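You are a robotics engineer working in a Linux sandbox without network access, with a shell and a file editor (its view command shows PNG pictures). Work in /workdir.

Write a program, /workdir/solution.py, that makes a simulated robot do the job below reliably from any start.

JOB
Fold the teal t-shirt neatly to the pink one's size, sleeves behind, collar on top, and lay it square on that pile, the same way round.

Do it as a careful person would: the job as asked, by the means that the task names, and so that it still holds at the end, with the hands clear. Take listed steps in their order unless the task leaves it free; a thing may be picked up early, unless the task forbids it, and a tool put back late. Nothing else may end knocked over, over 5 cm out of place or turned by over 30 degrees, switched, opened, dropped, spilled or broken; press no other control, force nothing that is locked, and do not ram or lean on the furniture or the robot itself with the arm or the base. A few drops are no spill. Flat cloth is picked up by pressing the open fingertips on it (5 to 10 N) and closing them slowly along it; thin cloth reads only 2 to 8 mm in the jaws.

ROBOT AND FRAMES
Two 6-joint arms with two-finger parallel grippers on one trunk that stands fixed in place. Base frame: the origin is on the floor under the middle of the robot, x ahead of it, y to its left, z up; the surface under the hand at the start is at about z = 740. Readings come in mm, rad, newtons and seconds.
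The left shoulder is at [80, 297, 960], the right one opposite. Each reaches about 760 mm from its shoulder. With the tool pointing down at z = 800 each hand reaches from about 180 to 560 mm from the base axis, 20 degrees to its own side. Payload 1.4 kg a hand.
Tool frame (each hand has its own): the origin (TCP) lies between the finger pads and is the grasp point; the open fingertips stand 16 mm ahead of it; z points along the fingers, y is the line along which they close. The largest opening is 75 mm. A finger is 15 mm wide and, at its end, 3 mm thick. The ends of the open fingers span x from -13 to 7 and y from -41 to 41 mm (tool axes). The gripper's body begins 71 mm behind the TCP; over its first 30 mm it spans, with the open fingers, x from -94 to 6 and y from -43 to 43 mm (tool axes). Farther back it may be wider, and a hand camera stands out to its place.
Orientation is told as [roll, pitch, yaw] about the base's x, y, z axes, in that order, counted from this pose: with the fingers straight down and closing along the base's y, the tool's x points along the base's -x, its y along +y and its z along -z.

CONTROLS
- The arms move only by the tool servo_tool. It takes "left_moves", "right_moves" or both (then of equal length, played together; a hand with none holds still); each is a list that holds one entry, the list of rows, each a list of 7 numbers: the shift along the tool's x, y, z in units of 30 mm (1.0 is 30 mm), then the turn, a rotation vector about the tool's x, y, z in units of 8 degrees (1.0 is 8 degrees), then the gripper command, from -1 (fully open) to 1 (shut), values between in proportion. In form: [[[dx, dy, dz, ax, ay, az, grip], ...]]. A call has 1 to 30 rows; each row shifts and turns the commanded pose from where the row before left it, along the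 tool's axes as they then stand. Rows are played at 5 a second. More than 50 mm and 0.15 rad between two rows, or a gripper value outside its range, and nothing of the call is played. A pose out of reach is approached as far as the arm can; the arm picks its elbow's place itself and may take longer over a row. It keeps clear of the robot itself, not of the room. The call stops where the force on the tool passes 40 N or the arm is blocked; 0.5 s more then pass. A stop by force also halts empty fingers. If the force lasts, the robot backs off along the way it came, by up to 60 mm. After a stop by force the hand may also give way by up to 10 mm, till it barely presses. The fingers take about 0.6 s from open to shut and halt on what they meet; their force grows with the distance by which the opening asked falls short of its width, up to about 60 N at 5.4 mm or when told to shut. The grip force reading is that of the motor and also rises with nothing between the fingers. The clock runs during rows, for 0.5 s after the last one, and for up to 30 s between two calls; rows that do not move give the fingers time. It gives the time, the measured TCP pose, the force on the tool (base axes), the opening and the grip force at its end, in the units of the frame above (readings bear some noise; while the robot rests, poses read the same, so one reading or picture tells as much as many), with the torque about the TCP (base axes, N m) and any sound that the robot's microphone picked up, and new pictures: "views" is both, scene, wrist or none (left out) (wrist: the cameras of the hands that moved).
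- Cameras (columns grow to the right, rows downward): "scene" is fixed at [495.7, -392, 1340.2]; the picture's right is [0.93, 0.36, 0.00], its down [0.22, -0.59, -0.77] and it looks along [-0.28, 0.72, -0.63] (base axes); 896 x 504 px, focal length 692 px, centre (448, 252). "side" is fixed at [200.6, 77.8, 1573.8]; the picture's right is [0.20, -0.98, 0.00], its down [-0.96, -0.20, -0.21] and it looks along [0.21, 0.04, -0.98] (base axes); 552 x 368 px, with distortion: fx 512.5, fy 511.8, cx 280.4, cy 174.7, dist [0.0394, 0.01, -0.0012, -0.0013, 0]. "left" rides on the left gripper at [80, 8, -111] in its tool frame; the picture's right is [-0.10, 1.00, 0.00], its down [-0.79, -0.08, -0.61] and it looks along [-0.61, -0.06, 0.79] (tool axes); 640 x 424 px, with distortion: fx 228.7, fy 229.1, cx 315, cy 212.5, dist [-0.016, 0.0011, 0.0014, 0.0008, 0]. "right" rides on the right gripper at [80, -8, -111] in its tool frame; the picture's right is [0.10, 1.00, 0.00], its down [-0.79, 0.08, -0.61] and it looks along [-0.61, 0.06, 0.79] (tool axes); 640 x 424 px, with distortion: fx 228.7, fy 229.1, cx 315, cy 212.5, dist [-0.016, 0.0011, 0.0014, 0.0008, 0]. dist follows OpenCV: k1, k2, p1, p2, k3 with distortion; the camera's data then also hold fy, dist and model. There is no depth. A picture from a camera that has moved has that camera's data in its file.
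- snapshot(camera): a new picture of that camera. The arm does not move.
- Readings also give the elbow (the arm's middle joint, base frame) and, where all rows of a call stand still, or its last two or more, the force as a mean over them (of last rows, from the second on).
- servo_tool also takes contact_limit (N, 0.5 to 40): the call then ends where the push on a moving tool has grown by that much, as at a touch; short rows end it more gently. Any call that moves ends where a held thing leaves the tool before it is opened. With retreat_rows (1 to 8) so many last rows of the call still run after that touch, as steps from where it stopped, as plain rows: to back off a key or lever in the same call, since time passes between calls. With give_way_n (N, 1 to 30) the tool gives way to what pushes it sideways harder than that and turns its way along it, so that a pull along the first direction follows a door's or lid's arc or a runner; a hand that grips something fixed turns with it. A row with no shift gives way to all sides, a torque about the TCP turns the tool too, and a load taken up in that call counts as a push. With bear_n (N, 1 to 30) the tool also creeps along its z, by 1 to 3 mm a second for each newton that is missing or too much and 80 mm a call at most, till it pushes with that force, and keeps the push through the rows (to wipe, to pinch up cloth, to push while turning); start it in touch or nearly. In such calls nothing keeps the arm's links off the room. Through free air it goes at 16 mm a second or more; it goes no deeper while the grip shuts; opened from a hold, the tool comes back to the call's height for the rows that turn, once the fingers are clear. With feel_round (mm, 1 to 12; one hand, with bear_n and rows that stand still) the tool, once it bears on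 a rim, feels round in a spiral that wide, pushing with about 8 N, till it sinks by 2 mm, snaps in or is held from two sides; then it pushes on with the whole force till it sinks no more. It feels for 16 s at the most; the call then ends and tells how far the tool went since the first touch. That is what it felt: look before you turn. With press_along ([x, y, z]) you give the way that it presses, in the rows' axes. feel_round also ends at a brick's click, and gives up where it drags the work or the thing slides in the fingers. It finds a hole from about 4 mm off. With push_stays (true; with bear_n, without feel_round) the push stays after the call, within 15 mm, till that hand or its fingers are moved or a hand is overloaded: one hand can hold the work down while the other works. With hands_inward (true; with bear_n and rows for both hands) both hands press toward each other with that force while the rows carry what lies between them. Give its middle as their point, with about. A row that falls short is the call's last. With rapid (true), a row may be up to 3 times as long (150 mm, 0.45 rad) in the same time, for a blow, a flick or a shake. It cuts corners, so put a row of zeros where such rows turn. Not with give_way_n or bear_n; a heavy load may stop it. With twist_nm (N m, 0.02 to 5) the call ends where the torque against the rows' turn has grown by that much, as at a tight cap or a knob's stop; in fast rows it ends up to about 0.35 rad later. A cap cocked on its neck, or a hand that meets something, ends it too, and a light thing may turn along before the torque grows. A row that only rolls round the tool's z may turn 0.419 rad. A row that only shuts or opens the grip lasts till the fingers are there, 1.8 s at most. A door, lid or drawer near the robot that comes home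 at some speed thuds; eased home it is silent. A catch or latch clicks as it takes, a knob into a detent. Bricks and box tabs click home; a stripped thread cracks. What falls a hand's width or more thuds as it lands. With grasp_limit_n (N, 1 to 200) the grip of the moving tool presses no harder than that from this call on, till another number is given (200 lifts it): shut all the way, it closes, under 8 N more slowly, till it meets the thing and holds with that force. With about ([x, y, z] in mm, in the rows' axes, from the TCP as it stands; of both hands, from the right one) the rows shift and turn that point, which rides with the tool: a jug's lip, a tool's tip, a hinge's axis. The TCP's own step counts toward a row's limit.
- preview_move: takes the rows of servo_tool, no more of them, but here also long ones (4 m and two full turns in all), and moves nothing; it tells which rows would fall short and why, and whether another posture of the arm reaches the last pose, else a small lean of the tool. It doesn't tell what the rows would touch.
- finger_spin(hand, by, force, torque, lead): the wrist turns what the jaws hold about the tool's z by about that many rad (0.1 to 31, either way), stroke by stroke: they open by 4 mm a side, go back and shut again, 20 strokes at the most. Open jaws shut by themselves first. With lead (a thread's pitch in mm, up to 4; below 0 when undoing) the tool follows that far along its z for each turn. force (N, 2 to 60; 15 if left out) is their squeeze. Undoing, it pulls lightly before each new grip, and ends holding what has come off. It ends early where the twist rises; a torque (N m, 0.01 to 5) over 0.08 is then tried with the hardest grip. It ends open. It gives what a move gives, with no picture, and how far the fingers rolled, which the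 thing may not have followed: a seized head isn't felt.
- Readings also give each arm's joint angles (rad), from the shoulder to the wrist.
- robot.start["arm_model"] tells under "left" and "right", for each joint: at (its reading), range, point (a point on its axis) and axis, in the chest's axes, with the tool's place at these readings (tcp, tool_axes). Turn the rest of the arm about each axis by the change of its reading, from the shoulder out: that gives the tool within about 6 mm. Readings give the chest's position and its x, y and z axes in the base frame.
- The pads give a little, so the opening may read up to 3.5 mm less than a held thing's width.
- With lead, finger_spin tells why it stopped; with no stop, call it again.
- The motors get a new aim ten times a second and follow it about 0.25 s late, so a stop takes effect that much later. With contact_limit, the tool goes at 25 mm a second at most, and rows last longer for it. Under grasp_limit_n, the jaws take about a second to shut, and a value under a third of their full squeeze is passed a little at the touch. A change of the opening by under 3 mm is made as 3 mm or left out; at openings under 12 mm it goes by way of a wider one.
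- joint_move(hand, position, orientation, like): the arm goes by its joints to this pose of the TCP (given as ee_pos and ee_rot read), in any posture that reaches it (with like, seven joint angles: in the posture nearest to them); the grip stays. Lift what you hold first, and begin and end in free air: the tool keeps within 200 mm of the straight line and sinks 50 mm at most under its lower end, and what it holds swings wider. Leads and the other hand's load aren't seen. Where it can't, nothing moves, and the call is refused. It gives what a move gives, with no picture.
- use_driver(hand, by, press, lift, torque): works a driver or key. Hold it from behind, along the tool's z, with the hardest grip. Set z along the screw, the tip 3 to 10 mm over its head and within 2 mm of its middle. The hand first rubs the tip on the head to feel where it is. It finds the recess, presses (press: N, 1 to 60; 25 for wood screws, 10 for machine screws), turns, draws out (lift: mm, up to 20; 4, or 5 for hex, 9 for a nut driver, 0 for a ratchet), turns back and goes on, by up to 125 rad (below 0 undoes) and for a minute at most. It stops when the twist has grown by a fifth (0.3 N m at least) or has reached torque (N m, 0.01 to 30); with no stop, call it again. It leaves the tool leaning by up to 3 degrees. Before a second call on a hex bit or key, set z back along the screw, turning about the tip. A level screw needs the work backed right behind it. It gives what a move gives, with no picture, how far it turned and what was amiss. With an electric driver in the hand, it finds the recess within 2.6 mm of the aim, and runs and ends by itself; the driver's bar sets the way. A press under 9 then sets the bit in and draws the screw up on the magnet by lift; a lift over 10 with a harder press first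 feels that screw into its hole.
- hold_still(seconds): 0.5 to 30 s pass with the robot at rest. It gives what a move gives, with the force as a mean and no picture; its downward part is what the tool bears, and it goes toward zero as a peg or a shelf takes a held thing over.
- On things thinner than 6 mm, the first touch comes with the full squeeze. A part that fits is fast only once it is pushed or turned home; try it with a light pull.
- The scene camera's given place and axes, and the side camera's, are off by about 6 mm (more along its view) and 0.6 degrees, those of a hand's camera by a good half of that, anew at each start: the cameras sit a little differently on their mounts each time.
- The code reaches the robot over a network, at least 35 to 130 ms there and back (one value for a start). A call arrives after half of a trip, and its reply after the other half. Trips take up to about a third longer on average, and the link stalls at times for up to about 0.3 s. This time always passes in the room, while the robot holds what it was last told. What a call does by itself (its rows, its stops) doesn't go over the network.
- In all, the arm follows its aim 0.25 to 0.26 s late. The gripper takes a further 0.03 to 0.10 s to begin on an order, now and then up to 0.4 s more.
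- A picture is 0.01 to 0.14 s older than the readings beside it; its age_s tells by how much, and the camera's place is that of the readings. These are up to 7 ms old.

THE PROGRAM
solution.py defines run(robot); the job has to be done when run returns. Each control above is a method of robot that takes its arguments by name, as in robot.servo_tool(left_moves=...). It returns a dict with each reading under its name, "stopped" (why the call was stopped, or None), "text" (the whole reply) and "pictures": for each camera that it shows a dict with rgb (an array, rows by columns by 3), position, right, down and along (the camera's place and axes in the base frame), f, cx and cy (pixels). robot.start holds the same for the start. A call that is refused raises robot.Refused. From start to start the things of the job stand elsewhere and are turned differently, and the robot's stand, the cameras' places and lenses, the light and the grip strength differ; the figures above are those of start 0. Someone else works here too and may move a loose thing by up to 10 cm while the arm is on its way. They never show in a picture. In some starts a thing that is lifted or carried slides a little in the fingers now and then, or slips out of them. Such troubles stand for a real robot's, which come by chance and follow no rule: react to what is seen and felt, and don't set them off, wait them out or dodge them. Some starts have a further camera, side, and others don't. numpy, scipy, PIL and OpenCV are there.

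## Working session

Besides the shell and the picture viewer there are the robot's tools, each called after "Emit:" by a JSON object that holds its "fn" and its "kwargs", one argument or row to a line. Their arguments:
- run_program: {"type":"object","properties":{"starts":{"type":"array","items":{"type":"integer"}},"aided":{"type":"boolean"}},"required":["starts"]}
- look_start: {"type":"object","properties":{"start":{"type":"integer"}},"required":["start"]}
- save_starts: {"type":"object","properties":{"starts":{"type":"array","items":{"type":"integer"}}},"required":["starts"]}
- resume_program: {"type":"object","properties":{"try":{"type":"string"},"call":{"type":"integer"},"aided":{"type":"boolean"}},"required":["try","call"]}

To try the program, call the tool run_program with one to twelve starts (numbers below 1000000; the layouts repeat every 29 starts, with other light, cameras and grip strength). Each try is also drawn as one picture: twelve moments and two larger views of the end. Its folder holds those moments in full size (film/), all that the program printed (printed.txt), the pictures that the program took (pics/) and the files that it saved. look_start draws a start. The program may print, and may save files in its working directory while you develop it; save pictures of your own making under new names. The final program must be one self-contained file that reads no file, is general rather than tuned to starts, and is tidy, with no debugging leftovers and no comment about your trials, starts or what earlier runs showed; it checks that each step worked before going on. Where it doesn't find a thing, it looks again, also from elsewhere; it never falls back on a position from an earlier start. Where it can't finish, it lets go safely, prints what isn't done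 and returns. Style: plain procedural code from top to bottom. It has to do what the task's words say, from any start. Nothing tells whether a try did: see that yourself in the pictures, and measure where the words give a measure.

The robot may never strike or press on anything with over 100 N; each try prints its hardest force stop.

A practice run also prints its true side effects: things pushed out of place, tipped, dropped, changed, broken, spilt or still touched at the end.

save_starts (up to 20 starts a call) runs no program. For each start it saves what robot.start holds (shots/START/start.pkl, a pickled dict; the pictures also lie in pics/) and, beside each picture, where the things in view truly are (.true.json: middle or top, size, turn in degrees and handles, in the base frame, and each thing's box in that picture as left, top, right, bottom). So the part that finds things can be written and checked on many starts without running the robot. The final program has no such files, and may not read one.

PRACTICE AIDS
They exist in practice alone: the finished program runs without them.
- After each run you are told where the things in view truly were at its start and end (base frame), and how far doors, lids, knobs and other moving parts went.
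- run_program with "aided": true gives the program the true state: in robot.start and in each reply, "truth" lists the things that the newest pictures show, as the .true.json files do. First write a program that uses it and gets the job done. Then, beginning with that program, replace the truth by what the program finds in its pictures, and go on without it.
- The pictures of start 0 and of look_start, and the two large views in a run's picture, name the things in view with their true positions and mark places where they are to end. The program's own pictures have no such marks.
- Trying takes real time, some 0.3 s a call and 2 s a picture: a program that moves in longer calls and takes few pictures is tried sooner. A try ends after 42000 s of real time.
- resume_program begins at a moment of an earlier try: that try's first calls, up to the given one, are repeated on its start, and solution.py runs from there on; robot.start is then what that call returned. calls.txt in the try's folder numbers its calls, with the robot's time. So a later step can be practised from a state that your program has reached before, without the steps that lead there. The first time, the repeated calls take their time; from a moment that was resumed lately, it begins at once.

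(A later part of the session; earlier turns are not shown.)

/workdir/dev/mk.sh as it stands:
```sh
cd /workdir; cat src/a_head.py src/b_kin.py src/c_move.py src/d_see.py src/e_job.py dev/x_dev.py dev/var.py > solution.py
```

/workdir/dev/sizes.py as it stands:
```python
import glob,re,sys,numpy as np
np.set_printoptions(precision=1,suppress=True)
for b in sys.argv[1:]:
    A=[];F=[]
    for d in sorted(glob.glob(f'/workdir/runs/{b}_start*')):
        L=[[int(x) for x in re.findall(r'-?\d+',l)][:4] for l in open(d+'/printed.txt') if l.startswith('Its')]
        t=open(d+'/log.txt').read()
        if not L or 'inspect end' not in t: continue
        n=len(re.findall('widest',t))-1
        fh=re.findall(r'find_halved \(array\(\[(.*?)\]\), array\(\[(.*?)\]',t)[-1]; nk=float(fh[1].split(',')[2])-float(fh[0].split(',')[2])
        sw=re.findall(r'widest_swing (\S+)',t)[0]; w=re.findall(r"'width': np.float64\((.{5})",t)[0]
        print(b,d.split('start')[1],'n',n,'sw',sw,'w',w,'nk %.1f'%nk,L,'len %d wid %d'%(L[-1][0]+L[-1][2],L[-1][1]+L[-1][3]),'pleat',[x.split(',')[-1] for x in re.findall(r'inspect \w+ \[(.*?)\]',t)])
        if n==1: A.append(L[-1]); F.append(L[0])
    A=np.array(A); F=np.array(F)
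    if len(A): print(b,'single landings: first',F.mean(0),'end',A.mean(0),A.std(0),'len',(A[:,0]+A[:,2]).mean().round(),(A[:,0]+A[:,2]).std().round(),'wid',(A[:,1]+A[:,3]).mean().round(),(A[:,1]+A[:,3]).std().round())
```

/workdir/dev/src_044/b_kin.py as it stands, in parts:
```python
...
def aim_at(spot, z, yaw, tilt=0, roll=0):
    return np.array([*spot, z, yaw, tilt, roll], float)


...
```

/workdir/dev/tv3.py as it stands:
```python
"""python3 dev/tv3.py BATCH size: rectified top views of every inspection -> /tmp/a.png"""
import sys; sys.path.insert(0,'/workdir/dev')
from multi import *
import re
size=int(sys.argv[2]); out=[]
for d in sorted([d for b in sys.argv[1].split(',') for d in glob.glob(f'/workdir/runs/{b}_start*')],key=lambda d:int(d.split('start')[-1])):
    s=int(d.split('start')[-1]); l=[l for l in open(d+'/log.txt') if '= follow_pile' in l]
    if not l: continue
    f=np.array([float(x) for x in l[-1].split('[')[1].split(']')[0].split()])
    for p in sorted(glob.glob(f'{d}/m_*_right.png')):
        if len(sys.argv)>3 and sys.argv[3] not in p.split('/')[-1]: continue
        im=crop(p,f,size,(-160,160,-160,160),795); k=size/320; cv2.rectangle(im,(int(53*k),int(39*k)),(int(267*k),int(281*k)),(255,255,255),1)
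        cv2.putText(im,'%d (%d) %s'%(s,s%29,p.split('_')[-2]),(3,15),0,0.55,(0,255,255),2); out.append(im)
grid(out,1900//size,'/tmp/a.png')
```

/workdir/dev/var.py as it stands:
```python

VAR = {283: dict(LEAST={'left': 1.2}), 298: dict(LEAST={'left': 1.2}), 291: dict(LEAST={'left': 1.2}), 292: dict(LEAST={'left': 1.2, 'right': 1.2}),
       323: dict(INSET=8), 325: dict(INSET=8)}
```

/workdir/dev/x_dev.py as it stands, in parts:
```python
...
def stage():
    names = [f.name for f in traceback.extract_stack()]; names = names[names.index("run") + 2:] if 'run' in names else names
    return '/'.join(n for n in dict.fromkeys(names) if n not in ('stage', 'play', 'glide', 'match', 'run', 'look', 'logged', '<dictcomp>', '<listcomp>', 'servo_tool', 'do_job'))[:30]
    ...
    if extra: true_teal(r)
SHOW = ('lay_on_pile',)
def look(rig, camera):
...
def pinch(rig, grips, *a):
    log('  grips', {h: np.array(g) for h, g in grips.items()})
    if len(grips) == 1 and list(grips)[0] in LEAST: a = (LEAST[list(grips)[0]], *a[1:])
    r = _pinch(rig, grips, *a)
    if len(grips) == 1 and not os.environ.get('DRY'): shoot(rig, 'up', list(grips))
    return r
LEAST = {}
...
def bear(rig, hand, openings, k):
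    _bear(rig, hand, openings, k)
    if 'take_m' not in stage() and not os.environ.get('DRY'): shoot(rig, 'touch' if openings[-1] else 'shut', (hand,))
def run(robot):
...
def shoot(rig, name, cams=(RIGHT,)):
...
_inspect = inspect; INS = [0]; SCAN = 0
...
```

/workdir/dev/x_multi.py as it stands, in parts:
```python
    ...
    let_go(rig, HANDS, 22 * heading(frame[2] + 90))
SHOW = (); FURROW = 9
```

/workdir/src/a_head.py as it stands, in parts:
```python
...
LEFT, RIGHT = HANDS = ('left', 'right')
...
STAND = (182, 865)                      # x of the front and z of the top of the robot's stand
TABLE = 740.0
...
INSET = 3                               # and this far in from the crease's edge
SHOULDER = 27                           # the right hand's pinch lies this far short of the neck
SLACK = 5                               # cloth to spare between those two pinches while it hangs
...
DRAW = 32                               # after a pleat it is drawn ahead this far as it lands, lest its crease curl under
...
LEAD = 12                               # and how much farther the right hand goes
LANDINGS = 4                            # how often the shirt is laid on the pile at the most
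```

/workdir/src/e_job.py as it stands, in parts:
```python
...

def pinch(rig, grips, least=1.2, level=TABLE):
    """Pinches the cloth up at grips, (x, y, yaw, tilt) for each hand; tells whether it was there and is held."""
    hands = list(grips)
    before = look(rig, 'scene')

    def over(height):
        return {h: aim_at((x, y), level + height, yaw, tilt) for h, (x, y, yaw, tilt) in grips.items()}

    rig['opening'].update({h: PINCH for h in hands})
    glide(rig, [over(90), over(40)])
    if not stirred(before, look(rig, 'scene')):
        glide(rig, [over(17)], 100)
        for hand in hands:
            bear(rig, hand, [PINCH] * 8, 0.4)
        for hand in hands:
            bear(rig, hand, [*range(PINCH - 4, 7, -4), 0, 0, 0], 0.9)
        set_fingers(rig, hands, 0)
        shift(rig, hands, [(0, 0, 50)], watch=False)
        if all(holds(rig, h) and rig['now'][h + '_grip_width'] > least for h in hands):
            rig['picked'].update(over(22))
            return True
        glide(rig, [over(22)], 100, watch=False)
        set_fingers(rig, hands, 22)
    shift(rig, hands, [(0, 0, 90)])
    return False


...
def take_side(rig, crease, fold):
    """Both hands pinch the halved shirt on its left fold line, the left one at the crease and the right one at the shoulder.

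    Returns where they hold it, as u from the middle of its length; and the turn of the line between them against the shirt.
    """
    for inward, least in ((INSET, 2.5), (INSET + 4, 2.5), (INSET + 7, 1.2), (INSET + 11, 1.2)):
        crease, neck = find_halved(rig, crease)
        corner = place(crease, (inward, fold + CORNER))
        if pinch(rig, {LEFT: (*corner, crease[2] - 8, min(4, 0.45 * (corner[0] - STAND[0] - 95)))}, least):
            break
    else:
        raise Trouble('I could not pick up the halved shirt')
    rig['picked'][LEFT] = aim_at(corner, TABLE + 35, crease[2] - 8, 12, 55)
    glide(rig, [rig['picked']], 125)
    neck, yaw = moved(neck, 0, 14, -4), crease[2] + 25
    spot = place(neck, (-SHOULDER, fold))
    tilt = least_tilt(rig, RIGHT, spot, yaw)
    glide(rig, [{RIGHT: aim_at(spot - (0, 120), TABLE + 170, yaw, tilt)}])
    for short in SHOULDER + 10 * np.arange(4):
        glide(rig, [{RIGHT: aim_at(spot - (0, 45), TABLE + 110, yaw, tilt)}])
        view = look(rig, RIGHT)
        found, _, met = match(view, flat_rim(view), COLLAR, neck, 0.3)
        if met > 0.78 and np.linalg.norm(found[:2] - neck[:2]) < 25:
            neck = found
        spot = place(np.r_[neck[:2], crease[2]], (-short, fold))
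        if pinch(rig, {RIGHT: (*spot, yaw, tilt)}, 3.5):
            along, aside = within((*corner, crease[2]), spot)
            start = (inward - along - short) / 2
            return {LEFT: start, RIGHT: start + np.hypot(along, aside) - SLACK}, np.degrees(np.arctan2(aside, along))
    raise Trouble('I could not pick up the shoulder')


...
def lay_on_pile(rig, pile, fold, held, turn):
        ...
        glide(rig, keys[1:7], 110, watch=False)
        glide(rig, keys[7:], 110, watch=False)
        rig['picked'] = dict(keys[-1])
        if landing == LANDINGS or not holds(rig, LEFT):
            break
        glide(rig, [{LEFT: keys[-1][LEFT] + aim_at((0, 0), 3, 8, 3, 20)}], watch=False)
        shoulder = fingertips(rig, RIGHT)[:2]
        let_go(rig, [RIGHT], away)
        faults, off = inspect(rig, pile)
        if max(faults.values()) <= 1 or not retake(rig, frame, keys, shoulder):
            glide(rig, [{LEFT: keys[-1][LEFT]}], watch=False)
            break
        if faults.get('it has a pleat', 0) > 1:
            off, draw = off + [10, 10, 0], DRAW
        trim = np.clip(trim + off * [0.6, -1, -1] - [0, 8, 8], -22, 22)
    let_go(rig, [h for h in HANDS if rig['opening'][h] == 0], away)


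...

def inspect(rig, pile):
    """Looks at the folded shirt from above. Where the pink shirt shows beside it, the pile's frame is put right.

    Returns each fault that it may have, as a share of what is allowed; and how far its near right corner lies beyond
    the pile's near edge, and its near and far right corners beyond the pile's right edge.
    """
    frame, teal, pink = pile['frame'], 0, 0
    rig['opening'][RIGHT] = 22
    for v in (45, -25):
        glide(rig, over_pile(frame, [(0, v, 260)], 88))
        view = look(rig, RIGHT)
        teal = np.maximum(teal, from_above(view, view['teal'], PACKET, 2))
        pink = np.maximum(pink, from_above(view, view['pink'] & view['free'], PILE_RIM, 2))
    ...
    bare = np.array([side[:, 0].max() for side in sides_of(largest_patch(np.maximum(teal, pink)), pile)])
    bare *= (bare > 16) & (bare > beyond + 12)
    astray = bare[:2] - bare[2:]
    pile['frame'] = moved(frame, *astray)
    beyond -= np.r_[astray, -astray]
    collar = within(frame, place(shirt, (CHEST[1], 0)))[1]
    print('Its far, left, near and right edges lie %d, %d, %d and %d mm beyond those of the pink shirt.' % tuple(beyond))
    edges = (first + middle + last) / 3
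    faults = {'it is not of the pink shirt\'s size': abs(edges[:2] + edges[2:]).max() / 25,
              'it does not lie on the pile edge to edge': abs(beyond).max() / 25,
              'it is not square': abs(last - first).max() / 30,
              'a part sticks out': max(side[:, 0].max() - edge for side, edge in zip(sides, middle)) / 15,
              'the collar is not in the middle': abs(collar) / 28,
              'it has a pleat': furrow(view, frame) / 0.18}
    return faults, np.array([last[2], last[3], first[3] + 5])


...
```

View /tmp/a.png

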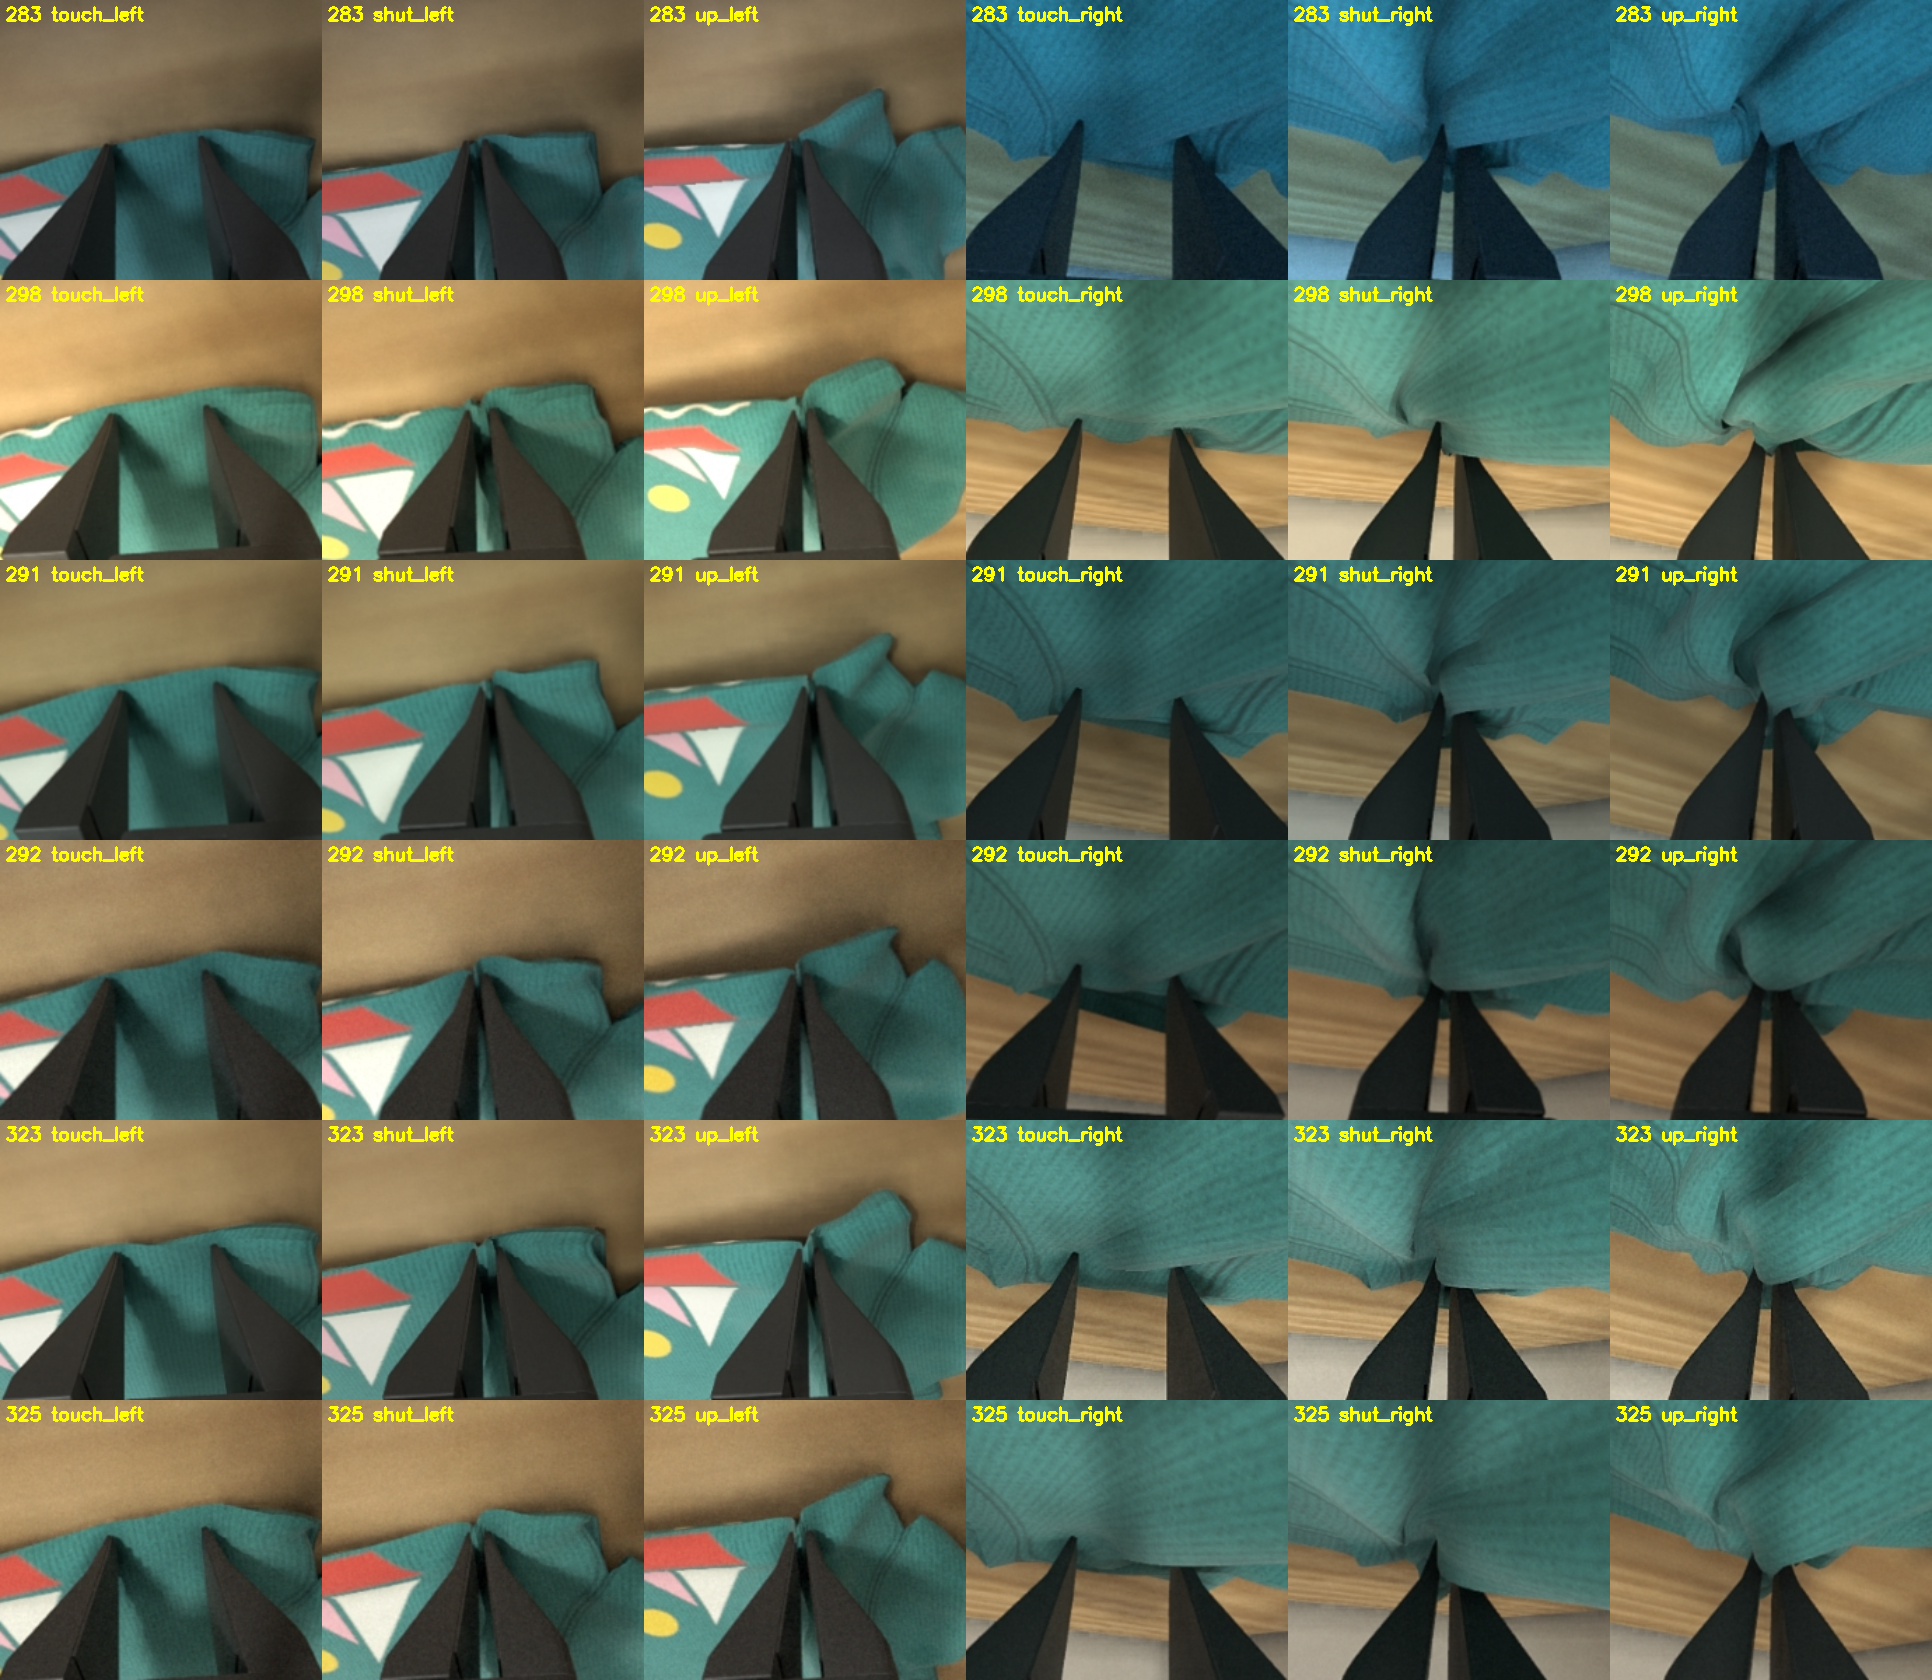

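```bash
cd /workdir; sed -i '1s/^/import pickle\n/' dev/multi.py; python3 - <<'E'
def sub(p,*pairs):
    s=open(p).read()
    for a,b in pairs:
        assert s.count(a)==1,(p,a,s.count(a)); s=s.replace(a,b)
    open(p,'w').write(s)
sub('src/a_head.py',("SHOULDER = 27 ","THIN = 2.5                              # a pinch there that is thinner than this has caught only the very edge\nSHOULDER = 27 "),
 ("LANDINGS = 4 ","SPREAD = 5                              # the folded shirt widens by this much when it is patted flat\nLANDINGS = 4 "))
sub('src/e_job.py',
 ("for inward, least in ((INSET, 2.5), (INSET + 4, 2.5), (INSET + 7, 1.2), (INSET + 11, 1.2)):","for inward in INSET + 4 * np.arange(4):"),
 ("- STAND[0] - 95)))}, least):","- STAND[0] - 95)))}):"),
 ("def pinch(rig, grips, least=1.2, level=TABLE):","def pinch(rig, grips, least=1.5, level=TABLE):"),
 ("""    rig['picked'][LEFT] = aim_at(corner, TABLE + 35""","""    shortfall = 8 if rig['now']['left_grip_width'] < THIN else 0
    rig['picked'][LEFT] = aim_at(corner, TABLE + 35"""),
 ("start = (inward - along - short) / 2\n","start = (inward - along - short) / 2 - shortfall\n"),
 ("faults, off = inspect(rig, pile)\n","faults, off = inspect(rig, pile, SPREAD)\n"),
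 ("off, draw = off + [10, 10, 0], DRAW","off, draw = np.array([off[0] + 10, max(off[1] + 10, 9), off[2]]), DRAW"),
 ("def inspect(rig, pile):","def inspect(rig, pile, spread=0):"),
 ("""    Returns each fault that it may have, as a share of what is allowed; and how far its near right corner lies beyond
    the pile's near edge, and its near and far right corners beyond the pile's right edge.""",
  """    Returns each fault that it may have once it has widened by spread, as a share of what is allowed; and how far its near
    right corner lies beyond the pile's near edge, and its near and far right corners beyond the pile's right edge."""),
 ("abs(edges[:2] + edges[2:]).max() / 25","abs(edges[:2] + edges[2:] + [0, spread]).max() / 25"))
sub('dev/x_dev.py',("def inspect(rig, pile):\n    r = _inspect(rig, pile)","def inspect(rig, pile, *a):\n    r = _inspect(rig, pile, *a)"),
 ("""    if len(grips) == 1 and not os.environ.get('DRY'): shoot(rig, 'up', list(grips))\n""",""),
 ("if 'take_m' not in stage() and not os.environ.get('DRY')","if 'take_m' not in stage() and openings[-1] and not os.environ.get('DRY')"),
 ("SHOW = ('lay_on_pile',)","SHOW = ()"))
E
echo; printf '\nVAR = {}\n' > dev/var.py; bash dev/mk.sh; bash dev/dryall.sh 12 27 | cut -c1-140;  FORCE=1 bash dev/dryall.sh 6 | cut -c1-140; python3 dev/tv3.py 048 316 end > /dev/null
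```

```text
12 = widest_swing -87.0 [-30, -30, -30, -30, -30, -26, -28, 0, 0] draw (0,) trim [0. 0. 0.]
27 = widest_swing -87.0 [-20, -24, -26, -24, -16, 10, 6, 0, 0] draw (0,) trim [1.1 0. 0. ]
6 = widest_swing -65.0 [-26, -26, -30, -30, -26, -18, -18, 0, 0] draw (32,) trim [ 8.1 -22. -19.8]
Traceback (most recent call last):
  File "/workdir/dev/tv3.py", line 12, in <module>
    im=crop(p,f,size,(-160,160,-160,160),795); k=size/320; cv2.rectangle(im,(int(53*k),int(39*k)),(int(267*k),int(281*k)),(255,255,255),1)
  File "/workdir/dev/multi.py", line 9, in crop
    uv=project(c,np.stack([X,Y,np.full_like(X,z)],-1)).astype(np.float32)
       ^^^^^^^
NameError: name 'project' is not defined. Did you mean: 'property'?
```

View /tmp/a.png

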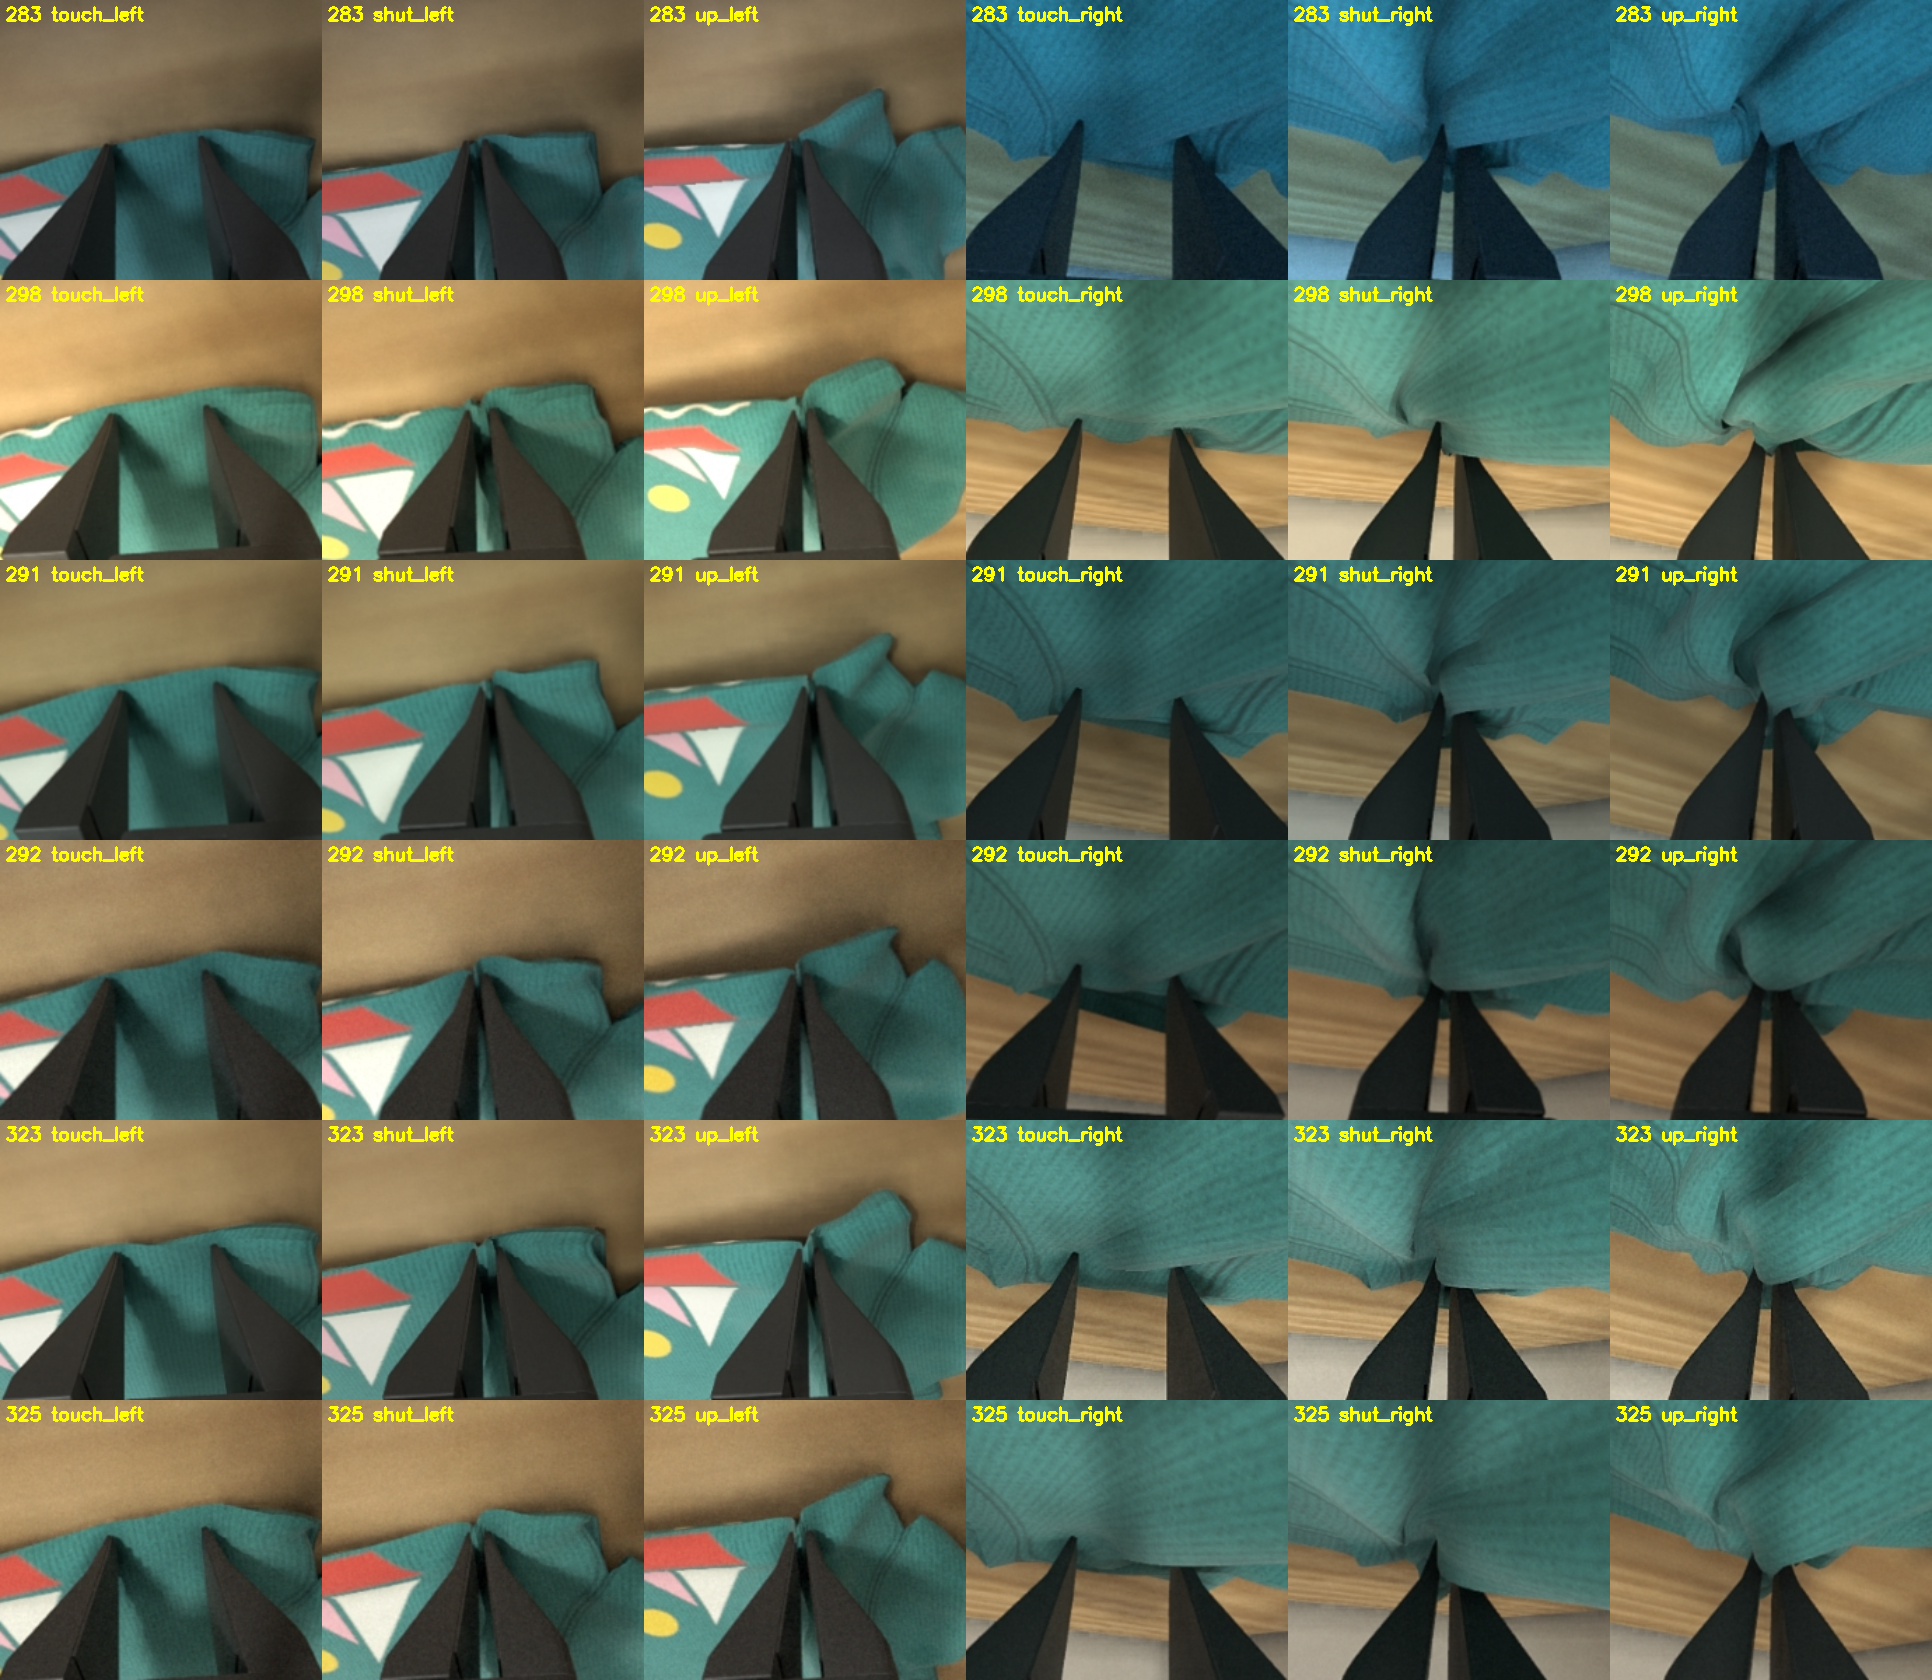

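```bash
cd /workdir; head -4 dev/multi.py | cut -c1-120; grep -l "import.*fin\|from fin" dev/*.py | tr '\n' ' '; cp dev/fin.py dev/tops.py; cat > dev/fin.py <<'E'
import cv2,glob,numpy as np,sys,re,json,pickle,os
def project(c,P):
    q=(np.asarray(P,float)-c['position'])@np.array([c['right'],c['down'],c['along']]).T
    x,y=q[...,0]/q[...,2],q[...,1]/q[...,2]; k=c.get('dist',np.zeros(5)); r=x*x+y*y; g=1+k[0]*r+k[1]*r*r
    return np.stack([(x*g+2*k[2]*x*y+k[3]*(r+2*x*x))*c['f']+c['cx'],(y*g+k[2]*(r+2*y*y)+2*k[3]*x*y)*c.get('fy',c['f'])+c['cy']],-1)
E
rm /tmp/a.png; python3 dev/tv3.py 048 316 end | tail -3; python3 dev/sizes.py 048 2>&1 | tail -9; ls -la /tmp/a.png
```

```text
import pickle
import sys; sys.path.insert(0,'/workdir/dev')
from fin import *
def mload(p):
dev/half.py dev/mid.py dev/multi.py dev/top.py dev/x_fix.py 048 283 n 2 sw -59.0 w 213.4 nk 1.7 [[16, 2, -6, 4], [12, 0, 0, -2], [12, 4, -1, 2]] len 11 wid 6 pleat [' 1.19', ' 0.15', ' 0.19']
048 291 n 2 sw -55.0 w 214.3 nk 0.8 [[6, 1, 1, 11], [14, 7, 6, -7], [14, 22, 8, -3]] len 22 wid 19 pleat [' 1.06', ' 0.1', ' 0.13']
048 292 n 1 sw -59.0 w 213.3 nk 2.5 [[16, -1, -3, -7], [16, 2, -3, -3]] len 13 wid -1 pleat [' 0.11', ' 0.11']
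048 298 n 1 sw -87.0 w 208.1 nk 2.4 [[13, 5, 11, -9], [13, 9, 10, -5]] len 23 wid 4 pleat [' 0.11', ' 0.17']
048 323 n 1 sw -87.0 w 211.3 nk -0.3 [[4, 4, 0, 1], [4, 8, 0, 3]] len 4 wid 11 pleat [' 0.3', ' 0.33']
048 325 n 4 sw -87.0 w 213.3 nk 1.8 [[-4, 9, -1, -12], [1, 10, -1, -10], [1, 11, 1, -8], [7, 8, 5, 1]] len 12 wid 9 pleat [' 1.59', ' 3.15', ' 3.88', ' 0.17']
048 single landings: first [11.   2.7  2.7 -5. ] end [11.   6.3  2.3 -1.7] [5.1 3.1 5.6 3.4] len 13.0 8.0 wid 5.0 5.0Traceback (most recent call last):
  File "/workdir/dev/tv3.py", line 14, in <module>
    grid(out,1900//size,'/tmp/a.png')
    ^^^^
NameError: name 'grid' is not defined
ls: cannot access '/tmp/a.png': No such file or directory
```

```bash
cd /workdir; cat >> dev/fin.py <<'E'
def grid(ims,n,path):
    ims=list(ims)
    while len(ims)%n: ims.append(0*ims[0])
    cv2.imwrite(path,np.vstack([np.hstack(ims[i:i+n]) for i in range(0,len(ims),n)]))
E
cat dev/tv3.py | head -20 | cut -c1-170; python3 dev/tv3.py 048 316 end | tail -3; ls -la /tmp/a.png
```

```text
"""python3 dev/tv3.py BATCH size: rectified top views of every inspection -> /tmp/a.png"""
import sys; sys.path.insert(0,'/workdir/dev')
from multi import *
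import re
size=int(sys.argv[2]); out=[]
for d in sorted([d for b in sys.argv[1].split(',') for d in glob.glob(f'/workdir/runs/{b}_start*')],key=lambda d:int(d.split('start')[-1])):
    s=int(d.split('start')[-1]); l=[l for l in open(d+'/log.txt') if '= follow_pile' in l]
    if not l: continue
    f=np.array([float(x) for x in l[-1].split('[')[1].split(']')[0].split()])
    for p in sorted(glob.glob(f'{d}/m_*_right.png')):
        if len(sys.argv)>3 and sys.argv[3] not in p.split('/')[-1]: continue
        im=crop(p,f,size,(-160,160,-160,160),795); k=size/320; cv2.rectangle(im,(int(53*k),int(39*k)),(int(267*k),int(281*k)),(255,255,255),1)
        cv2.putText(im,'%d (%d) %s'%(s,s%29,p.split('_')[-2]),(3,15),0,0.55,(0,255,255),2); out.append(im)
grid(out,1900//size,'/tmp/a.png')
-rw-r--r-- 1 agent agent 831156 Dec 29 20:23 /tmp/a.png
```

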